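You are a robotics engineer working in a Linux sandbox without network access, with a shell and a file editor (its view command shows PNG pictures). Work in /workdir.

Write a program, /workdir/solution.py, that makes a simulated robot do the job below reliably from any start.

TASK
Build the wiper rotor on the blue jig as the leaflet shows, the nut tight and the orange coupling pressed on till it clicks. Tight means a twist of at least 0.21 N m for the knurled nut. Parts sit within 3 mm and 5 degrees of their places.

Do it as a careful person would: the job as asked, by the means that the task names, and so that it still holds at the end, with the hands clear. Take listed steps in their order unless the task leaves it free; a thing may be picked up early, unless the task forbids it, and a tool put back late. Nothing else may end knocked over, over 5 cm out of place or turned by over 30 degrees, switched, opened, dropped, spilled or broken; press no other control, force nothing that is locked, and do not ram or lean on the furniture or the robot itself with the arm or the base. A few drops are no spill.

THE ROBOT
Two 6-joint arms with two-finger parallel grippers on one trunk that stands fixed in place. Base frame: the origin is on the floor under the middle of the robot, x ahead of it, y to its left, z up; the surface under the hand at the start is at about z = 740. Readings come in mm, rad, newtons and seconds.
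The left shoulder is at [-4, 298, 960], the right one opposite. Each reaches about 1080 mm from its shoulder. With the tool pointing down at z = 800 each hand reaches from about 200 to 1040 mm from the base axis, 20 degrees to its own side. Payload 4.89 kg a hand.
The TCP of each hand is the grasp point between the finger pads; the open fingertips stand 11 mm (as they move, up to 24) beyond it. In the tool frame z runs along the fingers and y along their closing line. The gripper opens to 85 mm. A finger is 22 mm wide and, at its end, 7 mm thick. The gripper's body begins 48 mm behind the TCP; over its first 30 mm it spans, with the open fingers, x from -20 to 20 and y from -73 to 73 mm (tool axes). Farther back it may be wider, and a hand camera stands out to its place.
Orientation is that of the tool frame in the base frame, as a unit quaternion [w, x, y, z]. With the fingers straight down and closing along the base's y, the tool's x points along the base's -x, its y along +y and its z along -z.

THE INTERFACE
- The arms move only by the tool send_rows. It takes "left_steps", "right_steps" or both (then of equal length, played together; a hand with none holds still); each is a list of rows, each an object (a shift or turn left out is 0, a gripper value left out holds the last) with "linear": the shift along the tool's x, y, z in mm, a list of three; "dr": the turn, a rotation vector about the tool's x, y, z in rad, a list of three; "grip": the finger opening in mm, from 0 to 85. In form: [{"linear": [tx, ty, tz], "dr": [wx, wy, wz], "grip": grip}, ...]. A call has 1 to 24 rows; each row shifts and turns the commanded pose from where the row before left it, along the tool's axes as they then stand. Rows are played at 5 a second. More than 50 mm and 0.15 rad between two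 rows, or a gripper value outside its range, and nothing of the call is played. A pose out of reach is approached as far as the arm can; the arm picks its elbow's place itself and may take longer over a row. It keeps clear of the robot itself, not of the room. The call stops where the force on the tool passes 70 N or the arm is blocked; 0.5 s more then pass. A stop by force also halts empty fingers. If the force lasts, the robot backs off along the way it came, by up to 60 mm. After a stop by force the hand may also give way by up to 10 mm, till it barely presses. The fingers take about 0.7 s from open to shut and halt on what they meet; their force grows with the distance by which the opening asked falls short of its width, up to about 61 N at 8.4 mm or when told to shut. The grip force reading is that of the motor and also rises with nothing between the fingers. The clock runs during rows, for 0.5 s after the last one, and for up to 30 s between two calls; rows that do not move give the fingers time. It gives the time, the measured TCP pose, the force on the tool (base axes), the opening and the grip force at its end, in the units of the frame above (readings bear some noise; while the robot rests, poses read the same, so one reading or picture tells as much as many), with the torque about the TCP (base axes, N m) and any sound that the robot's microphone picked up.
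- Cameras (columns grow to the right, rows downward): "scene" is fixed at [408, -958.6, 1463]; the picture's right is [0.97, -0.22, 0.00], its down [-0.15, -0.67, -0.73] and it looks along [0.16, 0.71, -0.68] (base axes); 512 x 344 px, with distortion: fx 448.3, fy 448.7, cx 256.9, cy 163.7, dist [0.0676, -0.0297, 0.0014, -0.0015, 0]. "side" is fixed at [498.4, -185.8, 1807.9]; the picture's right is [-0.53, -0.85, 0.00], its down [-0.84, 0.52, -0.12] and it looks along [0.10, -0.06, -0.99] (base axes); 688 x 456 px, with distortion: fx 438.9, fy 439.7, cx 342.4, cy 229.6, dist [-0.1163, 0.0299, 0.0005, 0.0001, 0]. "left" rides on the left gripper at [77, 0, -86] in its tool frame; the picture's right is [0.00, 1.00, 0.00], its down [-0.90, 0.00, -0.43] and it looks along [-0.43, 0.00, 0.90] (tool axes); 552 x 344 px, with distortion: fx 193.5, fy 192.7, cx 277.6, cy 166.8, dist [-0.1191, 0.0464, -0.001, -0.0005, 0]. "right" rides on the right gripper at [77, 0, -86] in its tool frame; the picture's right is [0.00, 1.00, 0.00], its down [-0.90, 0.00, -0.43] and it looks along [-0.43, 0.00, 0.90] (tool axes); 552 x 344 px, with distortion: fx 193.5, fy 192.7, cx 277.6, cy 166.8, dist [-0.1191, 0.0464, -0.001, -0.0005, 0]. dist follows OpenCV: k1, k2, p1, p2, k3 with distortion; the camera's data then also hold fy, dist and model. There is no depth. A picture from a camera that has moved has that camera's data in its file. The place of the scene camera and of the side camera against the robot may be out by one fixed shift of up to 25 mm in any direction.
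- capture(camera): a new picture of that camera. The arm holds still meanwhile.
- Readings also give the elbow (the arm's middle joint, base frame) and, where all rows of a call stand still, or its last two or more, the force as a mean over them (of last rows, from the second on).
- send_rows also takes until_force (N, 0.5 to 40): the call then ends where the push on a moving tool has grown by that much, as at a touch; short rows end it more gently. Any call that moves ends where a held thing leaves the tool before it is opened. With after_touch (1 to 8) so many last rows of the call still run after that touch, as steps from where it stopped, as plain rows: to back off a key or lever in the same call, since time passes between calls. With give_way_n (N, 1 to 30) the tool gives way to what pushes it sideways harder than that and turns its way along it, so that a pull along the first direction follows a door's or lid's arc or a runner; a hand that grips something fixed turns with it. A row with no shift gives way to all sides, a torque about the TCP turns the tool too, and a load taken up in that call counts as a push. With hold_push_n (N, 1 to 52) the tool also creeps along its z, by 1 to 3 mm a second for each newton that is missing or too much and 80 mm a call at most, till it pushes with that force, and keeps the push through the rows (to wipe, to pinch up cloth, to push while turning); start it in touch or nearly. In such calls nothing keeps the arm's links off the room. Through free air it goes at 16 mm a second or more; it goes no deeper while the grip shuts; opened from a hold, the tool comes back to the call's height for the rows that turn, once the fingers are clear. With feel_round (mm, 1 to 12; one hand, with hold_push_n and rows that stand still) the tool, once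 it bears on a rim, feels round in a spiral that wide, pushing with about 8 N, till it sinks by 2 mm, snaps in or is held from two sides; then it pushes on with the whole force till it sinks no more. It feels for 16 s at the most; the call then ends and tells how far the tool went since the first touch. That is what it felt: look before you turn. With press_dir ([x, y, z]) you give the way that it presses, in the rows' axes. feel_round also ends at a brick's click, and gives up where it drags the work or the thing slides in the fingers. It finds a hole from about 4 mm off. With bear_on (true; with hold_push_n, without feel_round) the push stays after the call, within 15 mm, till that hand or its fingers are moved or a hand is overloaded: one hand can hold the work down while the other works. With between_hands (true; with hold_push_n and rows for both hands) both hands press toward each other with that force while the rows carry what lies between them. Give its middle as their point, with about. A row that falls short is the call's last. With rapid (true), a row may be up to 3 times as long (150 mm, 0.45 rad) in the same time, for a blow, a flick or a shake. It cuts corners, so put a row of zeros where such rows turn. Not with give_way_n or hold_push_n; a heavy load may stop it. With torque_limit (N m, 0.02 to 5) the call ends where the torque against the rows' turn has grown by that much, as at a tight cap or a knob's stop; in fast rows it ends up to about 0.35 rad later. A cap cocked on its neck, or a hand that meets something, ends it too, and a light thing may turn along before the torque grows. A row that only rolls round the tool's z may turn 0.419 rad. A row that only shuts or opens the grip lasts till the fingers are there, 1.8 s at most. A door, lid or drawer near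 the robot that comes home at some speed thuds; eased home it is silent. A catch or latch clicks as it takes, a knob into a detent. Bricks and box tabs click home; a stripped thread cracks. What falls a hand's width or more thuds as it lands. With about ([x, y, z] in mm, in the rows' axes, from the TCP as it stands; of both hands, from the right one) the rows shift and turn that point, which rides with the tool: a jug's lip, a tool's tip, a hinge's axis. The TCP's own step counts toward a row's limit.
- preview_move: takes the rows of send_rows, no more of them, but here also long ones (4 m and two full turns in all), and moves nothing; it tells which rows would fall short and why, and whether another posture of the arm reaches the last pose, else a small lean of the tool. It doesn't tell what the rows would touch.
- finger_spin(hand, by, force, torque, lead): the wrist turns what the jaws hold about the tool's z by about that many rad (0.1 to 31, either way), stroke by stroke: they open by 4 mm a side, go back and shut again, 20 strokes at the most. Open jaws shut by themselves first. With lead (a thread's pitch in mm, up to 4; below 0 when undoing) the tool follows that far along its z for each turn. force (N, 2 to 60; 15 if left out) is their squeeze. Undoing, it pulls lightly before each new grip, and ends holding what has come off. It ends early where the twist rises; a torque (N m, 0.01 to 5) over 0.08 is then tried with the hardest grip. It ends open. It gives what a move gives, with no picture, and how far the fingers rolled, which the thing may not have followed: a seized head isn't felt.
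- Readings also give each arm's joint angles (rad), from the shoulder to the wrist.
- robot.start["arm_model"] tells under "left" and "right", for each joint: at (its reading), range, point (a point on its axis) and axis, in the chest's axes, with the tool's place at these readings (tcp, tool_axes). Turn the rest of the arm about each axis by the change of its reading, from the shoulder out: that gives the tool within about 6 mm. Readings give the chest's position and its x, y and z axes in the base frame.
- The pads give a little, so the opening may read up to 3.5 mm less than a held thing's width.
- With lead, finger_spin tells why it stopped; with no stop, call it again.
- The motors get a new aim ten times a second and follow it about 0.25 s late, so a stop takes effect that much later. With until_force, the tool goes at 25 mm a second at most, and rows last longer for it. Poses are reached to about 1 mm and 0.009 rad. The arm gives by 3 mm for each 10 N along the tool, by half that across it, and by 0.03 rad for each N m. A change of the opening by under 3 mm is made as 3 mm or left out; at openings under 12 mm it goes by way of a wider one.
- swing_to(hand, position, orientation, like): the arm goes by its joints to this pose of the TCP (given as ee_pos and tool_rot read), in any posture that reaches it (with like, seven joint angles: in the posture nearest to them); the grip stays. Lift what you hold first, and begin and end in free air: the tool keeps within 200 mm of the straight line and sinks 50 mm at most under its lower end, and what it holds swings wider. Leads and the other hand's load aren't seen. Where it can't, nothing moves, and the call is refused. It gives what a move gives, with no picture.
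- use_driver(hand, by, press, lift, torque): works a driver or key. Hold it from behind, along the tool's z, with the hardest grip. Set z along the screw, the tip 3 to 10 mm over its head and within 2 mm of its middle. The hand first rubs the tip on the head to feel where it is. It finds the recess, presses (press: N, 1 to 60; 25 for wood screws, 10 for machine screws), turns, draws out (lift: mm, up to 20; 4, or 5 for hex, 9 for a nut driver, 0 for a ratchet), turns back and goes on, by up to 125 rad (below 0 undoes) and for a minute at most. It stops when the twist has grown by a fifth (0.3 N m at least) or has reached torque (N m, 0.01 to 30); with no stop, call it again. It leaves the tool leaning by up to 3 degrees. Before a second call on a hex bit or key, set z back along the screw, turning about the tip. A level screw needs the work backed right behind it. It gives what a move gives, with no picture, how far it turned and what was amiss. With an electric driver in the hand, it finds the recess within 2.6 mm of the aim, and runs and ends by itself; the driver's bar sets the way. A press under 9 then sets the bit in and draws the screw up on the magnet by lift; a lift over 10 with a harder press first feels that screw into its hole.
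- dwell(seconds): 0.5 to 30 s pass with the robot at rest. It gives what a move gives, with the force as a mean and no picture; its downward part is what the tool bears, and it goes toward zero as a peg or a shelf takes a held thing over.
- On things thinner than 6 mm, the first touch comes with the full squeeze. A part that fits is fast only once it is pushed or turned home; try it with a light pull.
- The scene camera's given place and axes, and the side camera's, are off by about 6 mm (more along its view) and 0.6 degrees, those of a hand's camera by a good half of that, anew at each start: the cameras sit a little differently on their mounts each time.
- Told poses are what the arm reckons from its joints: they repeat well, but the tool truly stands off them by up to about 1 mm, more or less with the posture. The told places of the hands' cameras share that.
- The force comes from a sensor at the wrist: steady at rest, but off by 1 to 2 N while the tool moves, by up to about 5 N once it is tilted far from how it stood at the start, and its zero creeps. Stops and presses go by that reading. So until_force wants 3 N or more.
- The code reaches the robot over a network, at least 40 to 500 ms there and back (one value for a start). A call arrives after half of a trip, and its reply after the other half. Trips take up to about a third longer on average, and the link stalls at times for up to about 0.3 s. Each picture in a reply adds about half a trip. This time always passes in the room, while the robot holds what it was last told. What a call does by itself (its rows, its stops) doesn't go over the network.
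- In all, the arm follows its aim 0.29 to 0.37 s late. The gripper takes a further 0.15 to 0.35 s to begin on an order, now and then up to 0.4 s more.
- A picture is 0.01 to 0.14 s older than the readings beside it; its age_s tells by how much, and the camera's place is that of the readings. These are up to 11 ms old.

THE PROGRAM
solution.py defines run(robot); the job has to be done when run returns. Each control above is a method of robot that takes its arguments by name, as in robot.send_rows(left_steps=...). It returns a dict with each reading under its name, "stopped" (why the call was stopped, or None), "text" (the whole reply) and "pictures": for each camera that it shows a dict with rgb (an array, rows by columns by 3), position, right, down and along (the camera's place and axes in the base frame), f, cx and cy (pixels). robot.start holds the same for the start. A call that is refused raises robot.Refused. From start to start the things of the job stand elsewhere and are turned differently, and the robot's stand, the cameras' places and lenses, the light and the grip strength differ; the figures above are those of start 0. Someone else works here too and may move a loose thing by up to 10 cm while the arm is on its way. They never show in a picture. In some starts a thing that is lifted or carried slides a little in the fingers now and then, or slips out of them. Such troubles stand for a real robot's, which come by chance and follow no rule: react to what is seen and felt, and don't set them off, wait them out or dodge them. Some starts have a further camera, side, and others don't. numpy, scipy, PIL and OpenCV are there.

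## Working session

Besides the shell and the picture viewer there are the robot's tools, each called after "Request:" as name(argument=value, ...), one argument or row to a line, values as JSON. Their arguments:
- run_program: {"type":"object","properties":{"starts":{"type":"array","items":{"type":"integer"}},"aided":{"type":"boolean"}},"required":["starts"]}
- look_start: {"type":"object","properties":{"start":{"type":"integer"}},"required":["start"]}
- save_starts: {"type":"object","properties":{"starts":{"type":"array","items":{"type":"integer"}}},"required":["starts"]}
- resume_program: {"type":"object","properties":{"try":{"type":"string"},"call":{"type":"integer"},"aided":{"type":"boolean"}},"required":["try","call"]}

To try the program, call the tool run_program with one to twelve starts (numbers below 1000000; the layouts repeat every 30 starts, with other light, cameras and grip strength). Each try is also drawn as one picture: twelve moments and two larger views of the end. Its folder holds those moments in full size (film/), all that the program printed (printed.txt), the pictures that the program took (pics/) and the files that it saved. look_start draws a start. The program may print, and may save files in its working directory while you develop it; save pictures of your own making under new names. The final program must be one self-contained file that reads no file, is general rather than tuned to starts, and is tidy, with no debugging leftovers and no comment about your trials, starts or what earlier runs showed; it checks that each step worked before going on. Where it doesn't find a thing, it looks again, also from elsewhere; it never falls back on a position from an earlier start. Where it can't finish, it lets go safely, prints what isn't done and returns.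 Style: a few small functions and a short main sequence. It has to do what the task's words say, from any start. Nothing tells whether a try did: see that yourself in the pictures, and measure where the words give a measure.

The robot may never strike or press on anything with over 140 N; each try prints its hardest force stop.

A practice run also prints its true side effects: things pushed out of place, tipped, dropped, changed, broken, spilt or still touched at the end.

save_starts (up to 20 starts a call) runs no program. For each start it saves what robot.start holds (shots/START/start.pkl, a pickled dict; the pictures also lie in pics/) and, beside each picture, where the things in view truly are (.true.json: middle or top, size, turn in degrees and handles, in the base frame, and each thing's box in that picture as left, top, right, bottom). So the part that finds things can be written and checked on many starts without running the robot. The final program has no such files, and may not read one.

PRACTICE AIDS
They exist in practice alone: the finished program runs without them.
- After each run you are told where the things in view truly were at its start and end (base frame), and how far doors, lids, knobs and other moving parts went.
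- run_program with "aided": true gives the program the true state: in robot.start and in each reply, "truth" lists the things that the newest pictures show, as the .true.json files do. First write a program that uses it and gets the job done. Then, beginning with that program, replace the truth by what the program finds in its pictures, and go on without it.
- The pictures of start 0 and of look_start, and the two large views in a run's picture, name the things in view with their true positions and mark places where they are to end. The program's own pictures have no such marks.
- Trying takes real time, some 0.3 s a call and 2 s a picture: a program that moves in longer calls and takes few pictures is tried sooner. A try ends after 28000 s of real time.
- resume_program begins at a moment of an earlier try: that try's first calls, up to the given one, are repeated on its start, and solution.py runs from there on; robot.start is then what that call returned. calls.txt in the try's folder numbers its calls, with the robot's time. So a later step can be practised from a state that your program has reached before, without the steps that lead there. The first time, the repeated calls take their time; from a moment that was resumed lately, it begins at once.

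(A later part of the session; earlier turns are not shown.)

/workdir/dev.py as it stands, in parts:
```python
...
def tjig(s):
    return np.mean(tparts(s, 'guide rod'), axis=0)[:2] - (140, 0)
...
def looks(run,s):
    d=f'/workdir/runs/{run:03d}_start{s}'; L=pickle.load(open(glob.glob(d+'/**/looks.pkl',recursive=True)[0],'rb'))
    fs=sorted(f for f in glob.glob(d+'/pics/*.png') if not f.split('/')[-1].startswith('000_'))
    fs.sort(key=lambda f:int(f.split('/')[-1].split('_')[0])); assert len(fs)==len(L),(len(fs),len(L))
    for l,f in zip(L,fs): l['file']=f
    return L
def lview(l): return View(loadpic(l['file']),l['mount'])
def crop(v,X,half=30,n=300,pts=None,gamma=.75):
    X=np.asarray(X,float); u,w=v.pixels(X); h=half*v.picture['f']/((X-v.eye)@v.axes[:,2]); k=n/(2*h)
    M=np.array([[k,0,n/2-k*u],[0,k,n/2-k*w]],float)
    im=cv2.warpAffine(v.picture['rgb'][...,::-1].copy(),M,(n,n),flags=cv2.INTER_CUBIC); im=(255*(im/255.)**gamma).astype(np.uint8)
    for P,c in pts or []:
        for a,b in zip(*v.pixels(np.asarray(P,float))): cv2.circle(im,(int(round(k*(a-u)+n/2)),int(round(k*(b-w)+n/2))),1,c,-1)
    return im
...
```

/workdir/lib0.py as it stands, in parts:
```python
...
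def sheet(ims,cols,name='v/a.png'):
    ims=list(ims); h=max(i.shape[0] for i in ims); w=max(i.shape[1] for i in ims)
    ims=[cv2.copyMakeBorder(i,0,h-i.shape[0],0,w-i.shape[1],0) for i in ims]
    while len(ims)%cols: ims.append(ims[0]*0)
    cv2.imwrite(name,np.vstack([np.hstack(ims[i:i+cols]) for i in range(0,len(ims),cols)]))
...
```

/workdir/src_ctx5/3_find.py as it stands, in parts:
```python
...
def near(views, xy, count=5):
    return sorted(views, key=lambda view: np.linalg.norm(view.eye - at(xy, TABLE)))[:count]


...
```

```bash
cd /workdir; grep -A14 "^#157 tips" runs/026_start144/log.txt | grep -v "TOUCH\|found\|stem" | cut -c1-150; python3 -c "
from dev import *
L=looks(26,123); j=tjig(123); ims=[]
for c in (185,251):
    S=[l for l in L if l['call']<=c+6 and l['tag'][0]=='over'] if 0 else None
G=[l for l in L if l['tag'] and 135<l['call']<252]; print([(l['call'],l['tag'][0]) for l in G if l['tag'][0]!='survey'])
sv=[l for l in G if l['tag'][0]=='survey']; V=[lview(l) for l in sv]
ims+=[crop(v,(765,-255,800),90,315) for v in near(V,np.array([700,-330]),1)]
ims+=[crop(lview(l),(601,-258,790),90,315) for l in G if l['tag'][0]=='over']
ims+=[crop(lview(l),(610,-270,790),100,315) for l in G[-3:-1]]
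sheet(ims,4)"
```

```text
#157 tips
#157 STEP 1 rod 0 232.3
#163 gripped [869.2, -198.8, 859.2] [0.57, -0.02, -0.8] 7.9 35.7 [-2.3, 2.0, 0.0]
#163 present rod 7.5 17.0
#169 lowered [772.58, -198.65, 765.3] aim [773.01, -198.65] 752.0
#174 captive [False, False]
#177 lowered [774.77, -198.42, 753.1] aim [774.99, -198.39] 752.0
#189 in place rod rod [ 782.4 -203.2] yaw 0.0 sc 0.55 [9.4, -4.6] 27.0
#194 pinch 7.9
#197 tips [9.4, -4.6] 0.55
#197 STEP 2 rod 1 290.1
#203 gripped [868.8, -153.2, 860.0] [0.61, -0.42, 0.0] 7.9 35.4 [-1.0, -1.5, 0.6]
#203 present rod -22.5 11.21
[(137, 'inspect'), (139, 'inspect'), (141, 'inspect'), (143, 'inspect'), (145, 'inspect'), (147, 'inspect'), (149, 'inspect'), (168, 'examine'), (172, 'examine'), (176, 'examine'), (189, 'over'), (245, 'inspect'), (247, 'inspect'), (249, 'inspect'), (251, 'inspect')]
```

View /workdir/v/a.png

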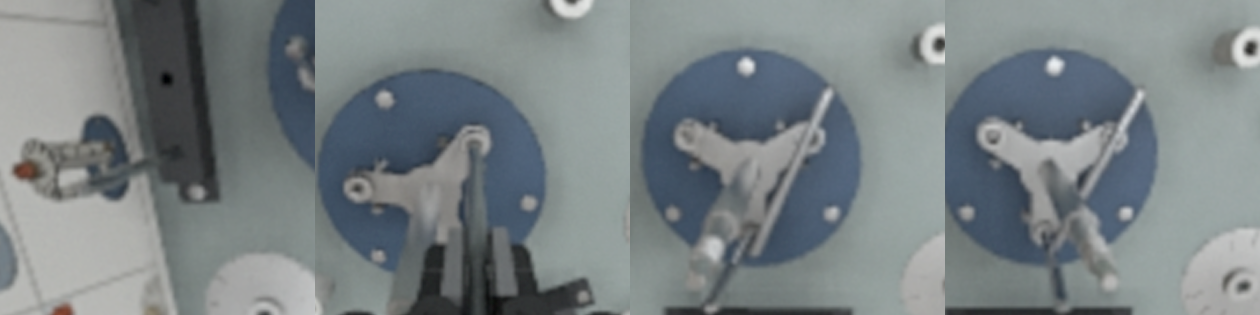

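```bash
cd /workdir && wc -l src/*.py && cat src/1_arm.py
```

```text
  198 src/1_arm.py
  299 src/2_view.py
  125 src/3_find.py
  200 src/4_bench.py
  300 src/5_handle.py
  230 src/6_steps.py
   62 src/7_debug.py
   68 src/9_lay.py
   24 src/9_prev.py
   44 src/9_res.py
    3 src/9_torture.py
 1553 total
"""Builds the wiper rotor on the blue jig.  Lengths are mm in the base frame, angles degrees."""
from collections import Counter
from copy import copy
from dataclasses import dataclass
from functools import cache
from itertools import product

import cv2
import numpy as np
from scipy.ndimage import gaussian_filter1d
from scipy.optimize import least_squares
from scipy.spatial.transform import Rotation

TABLE = 740.0
JIG_TOP = TABLE + 10
TRAVEL = TABLE + 245            # TCP height at which the empty hand clears the rotor
FINGERTIPS = 23.6               # beyond the TCP, when shut
CAMERA = np.array([77.0, 0.0, -86.0])
UP = np.array([0.0, 0.0, 1.0])


class Trouble(Exception):
    """A step did not work as it should."""


class Lost(Trouble):
    """Something is not where it was thought to be; it is worth another look."""


def heading(angle):
    return np.stack([np.cos(np.radians(angle)), np.sin(np.radians(angle))], axis=-1)


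def at(xy, z):
    return np.array([xy[0], xy[1], z], float)


def about_z(angle):
    return Rotation.from_euler("z", angle, degrees=True).as_matrix()


def tool_axes(yaw, tilt=0.0):
    """Fingers down with the camera looking toward `yaw`; `tilt` leans the fingers that way too."""
    return about_z(yaw) @ Rotation.from_euler("y", 180 - tilt, degrees=True).as_matrix()


# ---------------------------------------------------------------- arms

class Arm:
    def __init__(self, robot, side):
        self.robot, self.side = robot, side
        self.base = np.array(robot.start["arm_model"][side]["point"][0]) + robot.start["chest position"]
        self.mount = np.zeros(6)    # correction of the camera's told pose
        self.seats = []             # the camera's told pose in the tool frame, at each picture
        self.held = None            # the Grasp on the part in the hand
        self.heard = ""
        self.read(robot.start)

    def read(self, reply):
        w, x, y, z = reply[self.side + "_tool_rot"]
        self.reply = reply
        self.pos = self.aim = np.array(reply[self.side + "_ee_pos"], float)
        self.axes = self.aim_axes = Rotation.from_quat([x, y, z, w]).as_matrix()
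        self.width = reply[self.side + "_grip_width"]
        self.force = np.array(reply[self.side + "_ft_force"], float)  # DBG
        self.heard += " ".join(line for line in reply["text"].splitlines() if line.startswith("heard"))
        yaw = np.degrees(np.arctan2(-self.axes[0, 1], self.axes[1, 1]))
        self.yaw = self.unwound(self.pos, yaw)
        self.tilt = np.degrees(np.arctan2(self.axes[:2, 2] @ heading(yaw), -self.axes[2, 2]))
        return reply

    def bearing(self, pos):
        """Direction of the arm's plane when the wrist is over `pos`."""
        d = np.asarray(pos)[:2] - self.base[:2]
        offset = np.arcsin(min(134 / np.hypot(*d), 1)) * (1 if self.side == "left" else -1)
        return np.degrees(np.arctan2(d[1], d[0]) + offset)

    def unwound(self, pos, yaw):
        """The turn of `yaw` that lies within the wrist's range at `pos`."""
        bearing = self.bearing(pos)
        return bearing + (yaw - bearing + 180) % 360 - 180

    def wrist(self, pos, yaw, tilt):
        """Points along the wrist's links with the hand at a pose, or None where that is out of reach."""
        back, _, fingers = tool_axes(yaw, tilt).T
        middle = pos - 242 * fingers
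        bearing = self.bearing(middle)
        lean = np.arctan2(fingers[:2] @ heading(bearing), -fingers[2])
        bend = middle - 100 * at(np.cos(lean) * heading(bearing), np.sin(lean))
        stretch = np.hypot((bend - self.base)[:2] @ heading(bearing), bend[2] - self.base[2])
        if not 172 < stretch < 803 or min(back @ (bend - middle) / 100, heading(yaw) @ heading(bearing)) < -0.94:
            return None
        forearm = bend + at(170 * heading(bearing + (90 if self.side == "left" else -90)), 0)
        return np.vstack([np.linspace(middle, bend, 4), np.linspace(bend, forearm, 6)])

    def reaches(self, pos, yaw, tilt=0.0):
        return self.wrist(pos, yaw, tilt) is not None

    def send(self, rows, **options):
        torture(self, rows, options)  # DBG
        reply = self.read(self.robot.send_rows(**{self.side + "_steps": rows}, **options))
        log(self, rows, options)  # DBG
        if self.held and (self.width < self.held.width - 2.5 or "left the tool" in reply["text"]):
            name, self.held = self.held.name, None
            raise Lost(f"the {name} slipped out of the fingers")
        return reply

    def rows_to(self, pos, yaw, tilt, step):
        askew = Rotation.from_matrix(tool_axes(self.yaw, self.tilt).T @ self.aim_axes).as_rotvec()
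        turn = abs(yaw - self.yaw) + abs(tilt - self.tilt) + np.degrees(np.linalg.norm(askew))
        count = int(max(np.linalg.norm(pos - self.aim) / step, turn / 7.5)) + 1
        rows, axes = [], self.aim_axes
        for s in np.arange(1, count + 1) / count:
            then = tool_axes(self.yaw + s * (yaw - self.yaw), self.tilt + s * (tilt - self.tilt))
            then = then @ Rotation.from_rotvec(askew * (1 - s)).as_matrix()
            rows.append({"linear": (axes.T @ (pos - self.aim) / count).tolist(),
                         "dr": Rotation.from_matrix(axes.T @ then).as_rotvec().tolist()})
            axes = then
        return rows

    def route(self, pos, yaw, tilt):
        """Poses as (x, y, yaw, tilt) from here to there; where the straight way is out of reach, by a nearer place."""
        here, there = (*self.aim[:2], self.yaw, self.tilt), (*pos[:2], self.unwound(pos, yaw), tilt)
        if all(self.reaches(at(pose, TRAVEL), *pose[2:]) for pose in np.linspace(here, there, 12)[1:-1]):
            return [here, there]
        outward = (self.aim[:2] + pos[:2]) / 2 - self.base[:2]
        inner = self.base[:2] + 480 * outward / np.linalg.norm(outward)
        return [here, (*inner, *here[2:]), (*inner, *there[2:]), there]

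    def move(self, pos, yaw=None, tilt=None, step=45.0, **options):
        """Goes straight to a pose; returns why the move was stopped, or None."""
        pos = np.asarray(pos, float)
        yaw = self.yaw if yaw is None else self.unwound(pos, yaw)
        tilt = self.tilt if tilt is None else tilt
        rows = self.rows_to(pos, yaw, tilt, step)
        for first in range(0, len(rows), 24):
            if self.send(rows[first:first + 24], **options)["stopped"]:
                return self.reply["stopped"]
        if np.linalg.norm(self.pos - pos) < 3:
            lag = Rotation.from_matrix(self.axes.T @ tool_axes(yaw, tilt)).as_rotvec()
            self.aim = (self.pos + pos) / 2
            self.aim_axes = self.axes @ Rotation.from_rotvec(lag / 2).as_matrix()
            self.yaw, self.tilt = yaw, tilt
        return None

    def go(self, pos, yaw=None, tilt=None, step=45.0):
        """A move through free air."""
        for _ in range(3):
            why = self.move(pos, yaw, tilt, step)
            if why or np.linalg.norm(self.pos - pos) < 3:
                break
        if why or np.linalg.norm(self.pos - pos) > 6:
            raise Lost("the hand did not get to its place")

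    def rise(self, z=TRAVEL, step=45.0):
        if self.pos[2] < z - 2:
            self.go(at(self.aim, z), step=step)

    def travel(self, pos, yaw, tilt=0.0, height=TRAVEL):
        """Up, across and down to a pose."""
        self.rise(height)
        for pose in self.route(pos, yaw, tilt)[1:]:
            self.go(at(pose, max(height, pos[2])), *pose[2:])
        if pos[2] < height:
            self.go(pos, yaw, tilt)

    def feel(self, pos, force=6.0):
        """Moves slowly toward `pos`; tells whether something was touched on the way."""
        return self.move(pos, step=4.5, until_force=force) is not None

    def grip(self, width):
        kept = self.aim, self.aim_axes, self.yaw, self.tilt
        self.send([{"grip": float(width)}, {}, {}])
        self.aim, self.aim_axes, self.yaw, self.tilt = kept

    def look(self):
        reply = self.robot.capture(camera=self.side)
        view = View(reply["pictures"][self.side], self.mount)
        log_look(self, reply)  # DBG
        self.seats.append(self.axes.T @ np.column_stack([view.told_eye - self.pos, view.told_axes]))
        return view

    def from_hand(self, views, tilt=0.0):
        """What stays the same in the views, with the TCP as the origin and the tool at yaw 0."""
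        eye, right, down, along = (tool_axes(0, tilt) @ np.mean(self.seats, axis=0)).T
        rgb = np.median([view.picture["rgb"] for view in views], axis=0)
        return View(dict(views[0].picture, rgb=rgb, position=eye, right=right, down=down, along=along), self.mount)

    def look_from(self, eye, yaw, tilt=0.0):
        """Takes a picture with the camera at `eye`, or as near to it as the arm reaches."""
        pos = eye - tool_axes(yaw, tilt) @ CAMERA
        inward = at(self.base - pos, 0)
        for _ in range(40):
            if self.reaches(pos, yaw, tilt):
                break
            pos = pos + inward * (0.015 if np.linalg.norm(inward) > 500 else -0.03)
        self.travel(pos, yaw, tilt)
        return self.look()
```

```bash
cd /workdir && cat src/2_view.py
```

```text
# ---------------------------------------------------------------- pictures

# Weights on (log brightness, log red/green, log blue/green), all taken against the table's colour.
WHITE = np.array([1.0, 0.0, 0.0])
BRASS = np.array([0.0, -0.7, -1.0])
ORANGE = np.array([0.0, 1.0, 0.5])
BLUE = np.array([0.0, -1.0, 1.0])
ANY = np.array([1.0, 3.0, 1.5])     # scales for an edge of unknown contrast


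class View:
    """A hand camera's picture with the camera's corrected pose."""

    def __init__(self, picture, mount):
        self.picture = picture
        told = np.column_stack([picture["right"], picture["down"], picture["along"]])
        self.told_eye, self.told_axes = np.array(picture["position"]), Rotation.from_matrix(told).as_matrix()
        self.remount(mount)
        log = np.log(picture["rgb"].astype(np.float32) + 6)
        colour = np.dstack([log.mean(axis=2), log[..., 0] - log[..., 1], log[..., 2] - log[..., 1]])
        rows = len(colour)
        self.colour = colour - np.median(colour[rows // 8:rows // 2].reshape(-1, 3), axis=0)
        hand = (self.colour[..., 0] < -0.9).astype(np.uint8)
        hand[:int(0.56 * rows)] = 0
        hand = cv2.dilate(hand, np.ones((13, 13), np.uint8))
        self.masked = np.where(hand[..., None] > 0, np.float32(np.nan), self.colour)

    def remount(self, mount):
        self.eye = self.told_eye + self.told_axes @ mount[:3]
        self.axes = self.told_axes @ Rotation.from_rotvec(np.radians(mount[3:])).as_matrix()

    def pixels(self, points):
        p = self.picture
        x, y, z = np.moveaxis(((points - self.eye) @ self.axes).astype(np.float32), -1, 0)
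        x, y = (np.clip(c / np.maximum(z, 1e-3), -3, 3) for c in (x, y))
        k1, k2, p1, p2, k3 = (float(k) for k in p["dist"])
        r2 = x * x + y * y
        radial = 1 + r2 * (k1 + r2 * (k2 + r2 * k3))
        return (p["f"] * (x * radial + 2 * p1 * x * y + p2 * (r2 + 2 * x * x)) + p["cx"],
                p["fy"] * (y * radial + p1 * (r2 + 2 * y * y) + 2 * p2 * x * y) + p["cy"])

    def sample(self, points, masked=True):
        """Colours seen at a 2-D array of points; NaN outside the picture and on the hand."""
        u, v = (c.astype(np.float32) for c in self.pixels(points))
        return cv2.remap(self.masked if masked else self.colour, u, v, cv2.INTER_CUBIC,
                         borderValue=(np.nan,) * 3)

    def without(self, obstacles):
        """This view with the columns masked out, but for the jig and the wall."""
        obstacles = obstacles[obstacles[:, 2] < 80]
        ring = np.pad(heading(np.arange(0, 360, 30)), ((0, 0), (0, 1)))
        tops = obstacles[:, None, [0, 1, 3]] + ring * (obstacles[:, None, 2:3] + 1)
        mask, view = np.zeros(self.colour.shape[:2], np.uint8), copy(self)
        for corners in np.dstack(self.pixels(np.hstack([tops, tops * (1, 1, 0) + TABLE * UP]))):
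            cv2.fillConvexPoly(mask, cv2.convexHull(corners.round().astype(np.int32)), 1)
        view.masked = np.where(mask[..., None] > 0, np.float32(np.nan), self.masked)
        return view


class Plan:
    """The views' common top view of a level rectangle: what lies at height z is sharp in it."""

    def __init__(self, views, low, high, z, scale):
        self.low, self.scale = np.asarray(low, float), scale
        x, y = np.meshgrid(*(np.arange(a, b, scale) for a, b in zip(low, high)), indexing="ij")
        points = np.dstack([x, y, np.full_like(x, z)])
        layers = [view.sample(points) for view in views]
        for view, layer in zip(views, layers):
            layer[np.hypot(x - view.eye[0], y - view.eye[1]) > 1.5 * (view.eye[2] - z)] = np.nan
        layers = np.sort(layers, axis=0)
        count = np.isfinite(layers).sum(axis=0, keepdims=True)
        middle = [np.take_along_axis(layers, np.maximum(count - k, 0) // 2, 0)[0] for k in (0, 1)]
        self.colour = (middle[0] + middle[1]) / 2

    def place(self, index):
        return self.low + self.scale * np.asarray(index)

    def blobs(self, tint, level):
        """Patches of one tint: (middle, area, long and short width, direction of the long one)."""
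        mask = (np.nan_to_num(self.colour) @ tint > level).astype(np.uint8)
        mask = cv2.morphologyEx(mask, cv2.MORPH_CLOSE, np.ones((3, 3), np.uint8))
        found = []
        for outline in cv2.findContours(mask, cv2.RETR_EXTERNAL, cv2.CHAIN_APPROX_NONE)[0]:
            hull = cv2.convexHull(outline[:, 0, ::-1].copy())
            middle, sides, angle = cv2.minAreaRect(hull)
            sides = (np.array(sides) + 1) * self.scale
            found.append((self.place(middle), cv2.contourArea(hull) * self.scale ** 2,
                          sides.max(), sides.min(), angle + 90 * sides.argmax()))
        return found

    def edge_field(self, tint):
        """Edge directions as complex numbers up to length 1; doubled angles where the sign is unknown."""
        image = cv2.GaussianBlur(self.colour, (5, 5), 1.0 / self.scale)
        slope = [-np.nan_to_num(np.gradient(image, self.scale, axis=k)) for k in (0, 1)]
        slope = slope[0] + 1j * slope[1]
        if tint is None:
            slope = slope * ANY
            return (slope ** 2).sum(axis=2) / ((abs(slope) ** 2).sum(axis=2) + 0.025 ** 2)
        slope = slope @ tint
        return slope / np.hypot(abs(slope), 0.03)

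    def match(self, field, edges, yaw=0.0):
        """How well a set of edges fits at each place of the plan, from -1 to 1."""
        points, normals = edges.placed((0, 0), yaw)
        reach = int(abs(points[:, :2]).max() / self.scale) + 2
        kernel = np.zeros((2 * reach + 1,) * 2, complex)
        normals = (normals[:, 0] + 1j * normals[:, 1]) ** (2 if edges.tint is None else 1)
        np.add.at(kernel, tuple(np.round(points[:, :2] / self.scale).astype(int).T + reach), normals / len(points))
        return sum(cv2.filter2D(f(field).astype(np.float32), -1, f(kernel).astype(np.float32),
                                borderType=cv2.BORDER_CONSTANT) for f in (np.real, np.imag))

    def search(self, name, edges, yaws, level):
        """The places and yaws at which a set of edges fits better than `level`, best first."""
        field = self.edge_field(edges.tint)
        scores = np.stack([self.match(field, edges, yaw) for yaw in yaws], axis=2)
        return [Part(name, self.place(index), yaws[scores[index].argmax()], scores[index].max())
                for index in self.peaks(scores.max(axis=2), level, 40)]

    def peaks(self, score, level, apart):
        """Indices of the local maxima above `level`, best first."""
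        size = 2 * int(apart / self.scale) + 1
        tops = np.argwhere((score >= cv2.dilate(score, np.ones((size, size), np.uint8))) & (score > level))
        return sorted(map(tuple, tops), key=lambda index: -score[index])


@dataclass
class Edges:
    """Level edges of a part about its axis, heights above its foot.  `tint` falls along the normals."""
    points: np.ndarray
    normals: np.ndarray
    tint: np.ndarray = None
    wall: float = 0.0       # where a wall of the same tint faces the camera, the edge lies this much lower

    def placed(self, xy, yaw, foot=0.0):
        turn = about_z(yaw)
        return self.points @ turn.T + at(xy, foot), self.normals @ turn.T

    def contrast(self, view, shifts, gap=1.0):
        """How sharply the edges stand out in a view when they are moved by each of the shifts."""
        inside, outside = (view.sample(self.points + shifts[:, None] + side * self.normals, masked=False)
                           for side in (-gap, gap))
        return np.tanh(2 * np.nan_to_num(inside - outside) @ self.tint).mean(axis=1)

    def trace(self, view, xy, yaw, foot, span, masked=True):
        """Looks across each edge point for the edge: (points, normals, offsets, NaN where there is none)."""
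        points, normals = self.placed(xy, yaw, foot)
        points[((view.eye - points) * normals).sum(axis=1) > 0, 2] -= self.wall
        points, normals = points[np.isfinite(points[:, 2])], normals[np.isfinite(points[:, 2])]
        pixel = np.linalg.norm(view.eye - at(xy, foot + self.points[0, 2])) / view.picture["f"]
        steps = np.arange(-span - 2 * pixel, span + 2 * pixel, pixel / 8)
        seen = view.sample(points[:, None] + normals[:, None] * steps[:, None], masked)
        shown = np.isfinite(seen).all(axis=(1, 2))
        slope = -8 * gaussian_filter1d(seen[shown], 5, axis=1, order=1)
        slope = np.linalg.norm(slope * ANY, axis=2) if self.tint is None else slope @ self.tint
        slope, steps = slope[:, 15:-15], steps[15:-15]
        best = slope.argmax(axis=1)
        clear = (best > 0) & (best < len(steps) - 1) & (slope.max(axis=1) > 0.025)
        return points[shown], normals[shown], np.where(clear, steps[best], np.nan)


def rim(radius, height, tint=None, wall=0.0, centres=((0, 0),)):
    """Circles; a negative radius stands for a hole's rim."""
    around = np.pad(heading(np.linspace(0, 360, int(np.clip(5 * abs(radius), 20, 120)), endpoint=False)), ((0, 0), (0, 1)))
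    points = np.vstack([around * abs(radius) + at(centre, height) for centre in centres])
    return Edges(points, np.tile(around * np.sign(radius), (len(centres), 1)), tint, wall)


def star(height):
    """The outline that the shaft's foot and the top spider share."""
    sides = [((x, 11 * s), (0, s)) for x in np.arange(22, 48, 2.5) for s in (-1, 1)]
    end = [((48, 0) + 11 * n, n) for n in heading(np.arange(-90, 91, 15))]
    hub = [(21 * n, n) for n in heading(np.arange(40, 81, 8))]
    arm = [(at(p, height), at(n, 0)) for p, n in sides + end + hub]
    return Edges(*(np.vstack([np.array(c) @ about_z(a).T for a in ARMS]) for c in zip(*arm)))


def lines(tint, *pieces):
    """Straight edges, each as (one end, the other, its normal, how many points)."""
    points, normals = zip(*[(np.linspace(a, b, count), [out] * count) for a, b, out, count in pieces])
    return Edges(np.vstack(points), np.vstack(normals), tint)


def mirrored(edges):
    return Edges(*(np.vstack([c, c * (1, -1, 1)]) for c in (edges.points, edges.normals)), edges.tint)


def oblong(length, width, tint=None, ends=(-1, 1)):
    """The outline of a lying cylinder, its axis along x."""
    x, y = length / 2, width / 2
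    return mirrored(lines(tint, ((1 - x, y, y), (x - 1, y, y), (0, 1, 0), int(length // 2.5) + 3),
                          *[((s * x, 1, y), (s * x, y - 1.5, y), (s, 0, 0), int(width // 5) + 1) for s in ends]))


def grid(*axes):
    return np.stack(np.meshgrid(*axes, indexing="ij"), axis=-1).reshape(-1, len(axes))


def fit(shape, views, xy, yaw=0.0, foot=TABLE, spans=(4, 2, 1.5), masked=True):
    """Pulls a shape onto the edges in the views: (xy, yaw, share of its edges that agree)."""
    xy, share = np.array(xy, float), 0.0
    for span in spans:
        traced = [edges.trace(view, xy, yaw, foot, span, masked) for view in views for edges in shape]
        points, normals, offsets = (np.concatenate(c) for c in zip(*traced))
        good = np.isfinite(offsets)
        if good.sum() < 12:
            return xy, yaw, 0.0
        arm, n = points[good, :2] - xy, normals[good, :2]
        effect = np.column_stack([n, np.radians(arm[:, 0] * n[:, 1] - arm[:, 1] * n[:, 0])])
        weights = np.ones(len(n))
        for _ in range(12):
            change = np.linalg.solve(effect.T * weights @ effect + 1e-3 * np.eye(3), effect.T * weights @ offsets[good])
            miss = offsets[good] - effect @ change
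            weights = 1 / (1 + (miss / (0.25 * span)) ** 2)
        xy, yaw = xy + change[:2], yaw + change[2]
        share = (abs(miss) < 0.8).sum() / max(len(offsets), sum(len(e.points) for e in shape) * 0.6)
    return xy, yaw, share


def bar_scores(views, feet, tips, radius):
    """How clearly a round bar shows in the views, from 0 to 1, for each pair of ends."""
    axis = np.linspace(feet, tips, 24, axis=1)
    scores = []
    for view in views:
        side = np.cross(view.eye - axis, (tips - feet)[:, None])
        side /= np.linalg.norm(side, axis=2, keepdims=True)
        gap = 0.7 * np.linalg.norm(view.eye - axis.mean(axis=(0, 1))) / view.picture["f"]
        for sign in (-1, 1):
            step = view.sample(axis + sign * (radius + gap) * side) - view.sample(axis + sign * (radius - gap) * side)
            step = np.linalg.norm(step.reshape(len(axis), 4, 6, 3).mean(axis=2) * ANY, axis=2)
            scores.append(step / (step + 0.12))
    scores = np.concatenate(scores, axis=1)
    return np.nansum(scores, axis=1) / np.maximum(np.isfinite(scores).sum(axis=1), 8)


def find_rod(views, foot, bare, leaning=True):
    """The tip of a rod that leans from `foot`, or stands upright near it, and is bare from a height on."""
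    shift, length = np.zeros(2), KINDS["rod"].height
    for reach, count in ((14, 29) if leaning else (5, 11), (1.2, 13)):
        shifts = shift + grid(*[np.linspace(-reach, reach, count)] * 2)
        ends = [foot + np.column_stack([shifts * (h / length if leaning else 1), np.full(len(shifts), h)])
                for h in (bare - foot[2], length - 4)]
        scores = bar_scores(views, *ends, 4)
        shift = shifts[scores.argmax()]
    return Part("rod", foot[:2] + shift, 0, scores.max(), foot[2])


# ---------------------------------------------------------------- the parts

ARMS = (0, 120, 240)
SOCKETS = 48 * heading(ARMS)
BOLTS = 70 * heading((60, 180, 300))
PINS = np.vstack([36 * heading(ARMS) + side * heading(np.add(ARMS, 90)) for side in (-15.5, 15.5)])
JIG = [rim(81.1, 8, BLUE, wall=np.nan), rim(5.6, 13.8, WHITE, centres=BOLTS)]
WALL = 428.0                    # behind the jig
RACK_SLOTS = np.array([(0, 0), (0, 45), (0, -45)])
RACK_FLOOR = TABLE + 4
RACK = mirrored(lines(-WHITE, ((-15, 2, 3), (-15, 80, 3), (-1, 0, 0), 20), ((-13, 82, 3), (13, 82, 3), (0, 1, 0), 12),
                      ((15, 68, 3), (15, 80, 3), (1, 0, 0), 6)))
LEAFLET = lines(WHITE, ((0, -210, 3), (0, 210, 3), (-1, 0, 0), 71))
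# The open finger pads as the hand's camera sees them, with the TCP at the origin and the tool upright.
PADS = mirrored(lines(-WHITE, ((-9.2, 47.5, -9.2), (-9.2, 49, -9.2), (-1, 0, 0), 6),
                      ((-6.2, 42.2, -9.2), (6.9, 42.3, -9.2), (0, -1, 0), 10),
                      ((13, 43.8, -5.2), (13, 43.7, 22.2), (0.44, -0.9, 0), 12)))


@dataclass
class Kind:
    shape: list
    radius: float
    height: float
    width: float        # between the fingers
    hang: float         # from the TCP down to the part's foot
    side: Edges = None  # its outline when it lies
    proud: float = 0.0  # how far over its place it first comes to rest
    under: list = None  # its shape when it is inverted


KINDS = {
    "shaft": Kind([star(8)], 60, 184, 11.6, 159),
    "rod": Kind([], 4, 134, 8, 116, oblong(133, 7)),
    "bush": Kind([rim(8.4, 11, BRASS, wall=8), rim(-4.2, 11, WHITE)], 9, 12, 17.8, 26.5, oblong(13, 17, BRASS)),
    "roller": Kind([rim(12, 31, WHITE), rim(-4.6, 31, WHITE)], 12, 32, 23.7, 28, oblong(33, 23, WHITE)),
    "spider": Kind([star(7.5), rim(-7, 18, WHITE), rim(-4.4, 7.5, centres=SOCKETS)], 60, 18, 29.7, 33.5),
    "disc": Kind([rim(49.4, 2), rim(-7, 13, WHITE)], 50, 13, 27.4, 28),
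    "nut": Kind([rim(15.2, 11, BRASS, wall=8), rim(-6.6, 11, WHITE)], 16, 12, 31.6, 26, oblong(13, 30, BRASS), 10),
    "coupling": Kind([rim(12.7, 19.5, ORANGE, wall=17.5)], 13, 27, 25.7, 29, oblong(26, 25, ORANGE, [-1]), 9,
                     [rim(12.7, 27, ORANGE, wall=17.5), rim(-4, 27, WHITE)]),
}

# The leaflet's order: the part, its rod (None on the shaft), and the height of its foot when it is in place.
STEPS = ([("shaft", None, JIG_TOP)]
         + [(name, rod, JIG_TOP + height)
            for name, height in [("rod", 4), ("bush", 16), ("roller", 28), ("roller", 60), ("roller", 92)]
            for rod in range(3)]
         + [(name, None, JIG_TOP + height)
            for name, height in [("spider", 126), ("disc", 144), ("nut", 157), ("coupling", 169)]])
ROD_FOOT, ROLLER_TOP, ROD_TIP, SHAFT_TIP = JIG_TOP + 4, JIG_TOP + 124, JIG_TOP + 138, JIG_TOP + 184
```

```bash
cd /workdir && cat src/3_find.py
```

```text
@dataclass(eq=False)
class Part:
    name: str
    xy: np.ndarray
    yaw: float = 0.0
    score: float = 0.0
    floor: float = TABLE
    pose: str = "upright"   # or "inverted", or "lying": then xy is its middle, and yaw points from its foot to its top

    def around(self, points):
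        """Points given about the part's own axis, on the table."""
        return self.xy + points @ about_z(self.yaw)[:2, :2].T


def find_jig(arm):
    """The jig's rough place, from the first of several viewpoints that shows it."""
    for eye in [(540, -250), (680, -250), (400, -250), (540, -550), (540, 0), (680, -550)]:
        view = arm.look_from(at(eye, TABLE + 420), 0)
        plan = Plan([view], (250, -900), (1150, 400), JIG_TOP - 3, 2.0)
        for xy, area, long, short, _ in plan.blobs(BLUE, 0.22):
            if 145 < short and long < 190 and area < 0.87 * long * short:
                return xy
    raise Trouble("the blue jig was not found")


def calibrate(arm, views, jig=None):
    """Fits the camera's mount to the open fingers in the views, and to the jig if that is given."""
    def misses(guess):
        found = [guess[:6] / (8, 8, 16, 0.3, 0.3, 0.3)]
        for view, rays, points, normals in sightings:
            view.remount(guess[:6])
            rays = rays @ view.axes.T
            if view is not hand:
                points, normals = points @ about_z(guess[8]).T + at(guess[6:], 0), normals @ about_z(guess[8]).T
            hits = view.eye + rays * ((points[:, 2] - view.eye[2]) / rays[:, 2])[:, None]
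            found.append(((hits - points) * normals).sum(axis=1) * (3 if view is hand else 1))
        return np.concatenate(found)

    def sight(view, edges, xy, yaw, foot, span):
        view.remount(guess[:6])
        points, normals, offsets = edges.trace(view, xy, yaw, foot, span, masked=view is not hand)
        good, turn = np.isfinite(offsets), about_z(yaw)
        rays = (points + normals * offsets[:, None] - view.eye) @ view.axes
        return view, rays[good], (points[good] - at(xy, 0)) @ turn, normals[good] @ turn

    hand = arm.from_hand(views)
    hand.remount(np.zeros(6))
    shifts = grid(np.arange(-10, 10.1), np.arange(-8, 8.1), np.arange(-14, 14.1, 2))
    shift = shifts[PADS.contrast(hand, shifts).argmax()]
    guess = np.concatenate([-shift @ hand.axes, np.zeros(3), at(jig.xy, jig.yaw) if jig else np.zeros(3)])
    for span in (11, 6, 4, 2.5, 2):
        if jig and span == 4:
            yaws = np.arange(-60, 60.0)
            bolts = np.array([[at(xy, JIG_TOP + 2) for xy in Part("jig", guess[6:8], a).around(BOLTS)] for a in yaws])
            guess[8] = yaws[np.nansum([view.sample(bolts)[..., 0] for view in views], axis=(0, 2)).argmax()]
        sightings = [sight(hand, PADS, (0, 0), 0, 0, 1.5)]
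        sightings += [sight(view, edges, guess[6:8], guess[8], TABLE, span)
                      for view in views if jig for edges in JIG[:1 if span > 5 else 2]]
        result = least_squares(misses, guess, loss="soft_l1", f_scale=span / 4)
        guess = result.x
    if len(result.fun) < (300 if jig else 40) or np.median(abs(result.fun)) > 0.9:
        raise Trouble("the hand camera could not be calibrated")
    arm.mount = guess[:6]
    note('mount', arm.mount, np.median(abs(result.fun)), guess[6:])  # DBG
    for view in views:
        view.remount(arm.mount)
    if jig:
        jig.xy, jig.yaw = guess[6:8], guess[8]


def find_fixtures(views, jig):
    """The rack of rods, its x pointing away from the jig, and the leaflet's lower edge behind it."""
    plan = Plan(views, jig.xy - 260, jig.xy + 260, TABLE + 3, 1.5)
    for rack in plan.search("rack", RACK, np.arange(-180, 180, 3), 0.6):
        rack.xy, rack.yaw, _ = fit([RACK], near(views, rack.xy, 8), rack.xy, rack.yaw)
        rack.yaw += 180 * (heading(rack.yaw) @ (rack.xy - jig.xy) < 0)
        plan = Plan(views, rack.xy - 330, rack.xy + 330, TABLE + 3, 3.0)
        for leaflet in plan.search("leaflet", LEAFLET, rack.yaw + np.arange(-8, 8.1), 0.6):
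            return rack, leaflet
    raise Trouble("the rack or the leaflet was not found")


def near(views, xy, count=5):
    return sorted(views, key=lambda view: np.linalg.norm(view.eye - at(xy, TABLE)))[:count]


def has_stem(views, xy, floor):
    """Tells a shaft from a spider, or from nothing."""
    stem = bar_scores(near(views, xy), at(xy, floor + 45)[None], at(xy, floor + 120)[None], 8)[0]
    note('stem', xy, stem)  # DBG
    return stem > 0.46


def find_large(views, low, high):
    """Shafts, spiders and discs within a rectangle."""
    stars = Plan(views, low, high, TABLE + 8, 1.5).search("spider", star(8), np.arange(0, 120, 5), 0.42)
    for part in stars:
        part.xy, part.yaw, _ = fit(KINDS["shaft"].shape, near(views, part.xy), part.xy, part.yaw)
        part.name = "shaft" if has_stem(views, part.xy, TABLE) else "spider"
    return stars + Plan(views, low, high, TABLE + 2, 1.5).search("disc", KINDS["disc"].shape[0], [0], 0.42)


def find_small(views, low, high, floor=TABLE):
    """Rollers, bushes, nuts and couplings that may stand within a rectangle."""
    plan = Plan(views, low, high, floor + 32, 1.5)
    field = plan.edge_field(WHITE)
    score = np.minimum(*(plan.match(field, edges) for edges in KINDS["roller"].shape))
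    found = [Part("roller", plan.place(index), 0, score[index]) for index in plan.peaks(score, 0.72, 15)]
    plan = Plan(views, low, high, floor + 7, 1.5)
    for name, tint, level, least, most in [("bush", BRASS, 0.2, 11, 25), ("nut", BRASS, 0.2, 26, 42),
                                           ("coupling", ORANGE, 0.25, 20, 46)]:
        for xy, _, long, short, _ in plan.blobs(tint, level):
            if least < short and long < most:
                xy, _, share = fit(KINDS[name].shape, near(views, xy), xy, 0, floor)
                found.append(Part(name, xy, 0, share))
    return found


def find_lying(views, name, low, high, floor=TABLE):
    """Places within a rectangle where a part of that name may lie."""
    kind = KINDS[name]
    plan = Plan(views, low, high, floor + kind.radius + 2, 1.5 if max(high - low) > 300 else 1.0)
    return plan.search(name, kind.side, np.arange(0, 360 if name == "coupling" else 180, 3 if name == "rod" else 10), 0.45)
```

```bash
cd /workdir && cat src/4_bench.py
```

```text
# ---------------------------------------------------------------- what stands where

def columns(places, radius, top):
    """Upright cylinders as rows of (x, y, radius, top)."""
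    return np.array([(x, y, radius, top) for x, y in np.reshape(places, (-1, 2))]).reshape(-1, 4)


def bulk(part):
    """A part as columns."""
    kind, foot = KINDS[part.name], part.floor
    if part.pose == "lying":
        axis = part.around(grid(np.linspace(-1, 1, kind.height // 6 + 1) * max(kind.height / 2 - 4, 0), [0]))
        return columns(axis, kind.radius + 1, foot + 2 * kind.radius)
    if part.name in ("shaft", "spider"):
        arms = part.around(np.vstack([SOCKETS, SOCKETS * 2 / 3]))
        return np.vstack([columns(arms, 12, foot + (16 if part.name == "shaft" else 8)), columns(part.xy, 21, foot + 8),
                          columns(part.xy, 8 if part.name == "shaft" else 15, foot + kind.height)])
    if part.name == "disc":
        return np.vstack([columns(part.xy, kind.radius, foot + 2), columns(part.xy, 14, foot + kind.height)])
    return columns(part.xy, kind.radius + 2 * (part.name == "rod"), foot + kind.height + 4 * (part.name == "rod"))


class Bench:
    """The arms, and what is known of the things on the table."""

    def __init__(self, robot):
        self.robot = robot
        self.left, self.arm = Arm(robot, "left"), Arm(robot, "right")
        self.jig = self.rack = self.leaflet = self.bare = None
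        self.loose = []
        self.tips = []          # where the tips of the rods on the rotor lean to
        self.done = 0           # steps of the leaflet

    def seat(self, rod):
        return self.jig.xy if rod is None else self.jig.around(SOCKETS[rod])

    def floor(self, xy):
        return JIG_TOP if np.linalg.norm(xy - self.jig.xy) < 80 else TABLE

    def obstacles(self, done=None, but=None, used_up=False):
        """Everything but one loose part as columns, as it stands now or with so many steps done."""
        done = self.done if done is None else done
        gone = set(KINDS) - {name for name, _, _ in STEPS[done if used_up else 0:]}
        slope = [columns(self.leaflet.around(grid([back], np.arange(-205, 206, 20.5))), 12, TABLE + 1.73 * back)
                 for back in range(12, 160, 16)]
        wall = columns(self.jig.xy + (WALL + 1e5, 0), 1e5, TABLE + 1000)
        return np.vstack([wall, columns(self.jig.xy, 81, JIG_TOP), columns(self.jig.around(BOLTS), 6, JIG_TOP + 4),
                          columns(self.jig.around(PINS), 4, JIG_TOP + 12), *slope,
                          columns(self.rack.around(grid([0], np.arange(-72, 73, 8))), 16.5, TABLE + 32)]
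                         + [bulk(part) for part in self.loose if part is not but and part.name not in gone]
                         + [bulk(Part(name, self.seat(rod), self.jig.yaw, floor=foot))
                            for name, rod, foot in STEPS[:done]])

    def around(self, rod):
        """The obstacles but those that stand on a rod's own axis, or the shaft's."""
        obstacles = self.obstacles()
        return obstacles[np.linalg.norm(obstacles[:, :2] - self.seat(rod), axis=1) > 1]


def gap(points, obstacles):
    """The least distance from any of the points to any of the columns."""
    aside = np.linalg.norm(points[:, None, :2] - obstacles[:, :2], axis=2) - obstacles[:, 2]
    return np.maximum(aside, points[:, 2:] - obstacles[:, 3]).min(initial=99)


@cache
def underside(opening):
    """Points on the underside of the hand, in the tool frame."""
    half = opening / 2
    slabs = [(-11, 11, half, half + 7, 24), (-11, 11, half, half + 13, 18), (-14, 14, half, half + 30, -17),
             (-19, 19, 0, half + 44, -45), (-19, 19, 0, 70, -66), (-53, 0, 0, 20, -80), (62, 97, 0, 14, -81),
             (-26, 26, 0, 37, -95), (0, 70, 0, 20, -100)]
    points = np.vstack([grid(np.linspace(x0, x1, int(x1 - x0) // 9 + 2), np.linspace(y0, y1, int(y1 - y0) // 9 + 2), [z])
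                        for x0, x1, y0, y1, z in slabs])
    points = np.vstack([points, grid([-42, 42], [0, 22], [-130, -165, -200, -235])])
    return np.vstack([points, points * (1, -1, 1)])


@dataclass
class Grasp:
    """How the hand holds a part."""
    name: str
    width: float
    tilt: float             # of the hand, when the part is as it shall be put
    foot: np.ndarray        # the part's lowest point under its middle, from the TCP in the tool frame
    turn: float = 0.0       # the part's yaw less the hand's
    pose: str = "upright"
    spare: float = 13.0     # by how much the fingers open wider than the part

    def pos(self, xy, foot, yaw):
        """Where the TCP is when the part's foot is at a given place."""
        return at(xy, foot) - tool_axes(yaw, self.tilt) @ self.foot

    @property
    def opening(self):
        return self.width + self.spare

    @property
    def radius(self):
        kind = KINDS[self.name]
        return np.hypot(kind.radius, kind.height / 2 * (self.pose == "lying"))


def grasps(name):
    """The ways to hold a standing part, the plainest first, each with what it costs in mm of clearance."""
    for tilt in (0, 10, -10, 18, -18, 26, -26, 34):
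        for aside, higher in {"bush": [(0, 0), (-5, 0), (5, 0)], "rod": [(0, 0), (0, 10)]}.get(name, [(0, 0)]):
            below = KINDS[name].hang - 18 + higher + (11 + abs(aside)) * abs(np.sin(np.radians(tilt)))
            cost = 2 * bool(tilt) + abs(tilt) / 10 + abs(aside) / 4 + higher / 3
            yield Grasp(name, KINDS[name].width, tilt, (aside, 0, 18) - below * tool_axes(0, tilt)[2]), cost


def room(arm, pos, yaw, tilt, opening, obstacles):
    """The room round the hand at a pose; -99 where that is out of reach."""
    wrist = arm.wrist(pos, yaw, tilt)
    if wrist is None or not arm.reaches(at(pos, TRAVEL), yaw, tilt):
        return -99.0
    aside = np.linalg.norm(obstacles[:, :2] - pos[:2], axis=1) - obstacles[:, 2]
    return min(gap(pos + underside(opening) @ tool_axes(yaw, tilt).T, obstacles[aside < 170 + 2 * abs(tilt)]),
               gap(wrist - 48 * UP, obstacles + (0, 0, 40, 0)))


def best_yaw(arm, grasp, xy, foot, obstacles, yaws=None):
    """The yaw that leaves the hand the most room, within reason, and winds the wrist least: (yaw, room)."""
    yaws = np.arange(-180, 180, 7.5) if yaws is None else yaws
    rooms = [room(arm, grasp.pos(xy, foot, yaw), yaw, grasp.tilt, grasp.opening, obstacles) for yaw in yaws]
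    best = np.argmax(np.minimum(rooms, 10) - abs(arm.unwound(xy, yaws) - arm.bearing(xy)) / 90)
    return yaws[best], rooms[best]


def plan_pick(arm, part, obstacles, upright=False):
    """The best way for an arm to take a standing part, as (grasp, yaw), or None."""
    best, value = None, -np.inf
    for grasp, cost in grasps(part.name):
        if 10 - cost > value and not (upright and grasp.tilt):
            yaw, free = best_yaw(arm, grasp, part.xy, part.floor, obstacles)
            if free >= 1.5 and min(free, 10) - cost > value:
                best, value = (grasp, yaw), min(free, 10) - cost
    return best


def turning(part):
    """Ways to take a part that lies or is inverted and give it a quarter turn, for plan_low."""
    for tilt, then in [(-52, 38), (38, -52)]:
        turns = range(0, 360, 15) if part.pose != "lying" else [180 * (tilt > 0)] if part.name == "coupling" else (0, 180)
        for turn in turns:
            yield turn, 0, tilt, then, 25 * (part.name == "rod"), 13


def fetching(part):
    """Ways to take a lying part as it is, by its sides or its ends, for plan_low."""
    long = part.name == "rod"
    for turn, tilt, slide, (skew, spare) in product(
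            range(0, 360, 180 if long else 90), (0, 15, -15, 30, -30, 45, -45),
            (0, 20, -20, 40, -40, 55, -55) if long else (0, 4, -4, 8, -8), [(0, 13), (0, 6), (20, 13), (-20, 13)]):
        yield turn, skew, tilt, tilt, slide, spare


def plan_low(bench, arm, part, ways):
    """The best of some ways to take a part with the fingertips down on what it lies on: (grasp, pos, yaw, tilt)."""
    kind, obstacles = KINDS[part.name], bench.obstacles(but=part)
    best, value = None, -np.inf
    for turn, skew, tilt, then, slide, spare in ways:
        yaw, side = part.yaw + turn + skew, 1 if tilt >= 0 else -1
        width = kind.height if part.pose == "lying" and turn % 180 else kind.width
        cost = abs(tilt) / 20 + abs(slide) / kind.height * 8 + (width != kind.width) + abs(skew) / 5 + (13 - spare) / 2
        if 8 - cost <= value:
            continue
        axes, place = tool_axes(yaw, tilt), part.xy - side * slide * heading(part.yaw + turn)
        pos = at(place - side * (11 - abs(tilt) / 6.4) * heading(yaw), bench.floor(place) + 2) - axes @ (11 * side, 0, 24)
        free = room(arm, pos, yaw, tilt, width + spare, obstacles)
        if free >= 1.5 and min(free, 8) - cost > value and arm.reaches(at(pos, TRAVEL), yaw, then):
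            pose = "upright" if part.pose == "lying" and then != tilt else "lying"
            before, after = (kind.radius if p == "lying" else kind.height / 2 for p in (part.pose, pose))
            foot = axes.T @ (at(part.xy, part.floor + before) - pos) * (1, 0, 1) - after * tool_axes(0, then)[2]
            best, value = (Grasp(part.name, width, then, foot, -turn, pose, spare), pos, yaw, tilt), min(free, 8) - cost
    return best


def plan_righting(bench, arm, part):
    """The next move for a part that is not upright: a quarter turn where there is room, else out into the open."""
    ends = np.array([at(xy, TABLE) for xy in bulk(part)[:, :2]])
    level = part.name != "rod" or gap(ends, bench.obstacles(but=part)) > 1
    return (level and plan_low(bench, arm, part, turning(part))
            or part.pose == "lying" and plan_low(bench, arm, part, fetching(part)))


def clear_height(arm, xy, yaw, obstacles):
    """The least TCP height at which the hand, its wrist and the held part pass safely over a place."""
    grasp, axes = arm.held, tool_axes(yaw, arm.held.tilt)
    foot, wrist = axes @ grasp.foot, arm.wrist(at(xy, TRAVEL), yaw, grasp.tilt)
    bodies = [(underside(grasp.width) @ axes.T, 0), (foot[None] - 13 * UP, grasp.radius)]
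    bodies += [] if wrist is None else [(wrist - at(xy, TRAVEL + 48), 40)]
    obstacles, height = obstacles[obstacles[:, 3] < TRAVEL + 99], TABLE + 55 - foot[2]
    for points, radius in bodies:
        aside = np.linalg.norm(xy + points[:, None, :2] - obstacles[:, :2], axis=2) - obstacles[:, 2] - radius
        height = np.max(obstacles[:, 3] + 12 - points[:, 2:], where=aside < 18, initial=height)
    return height
```

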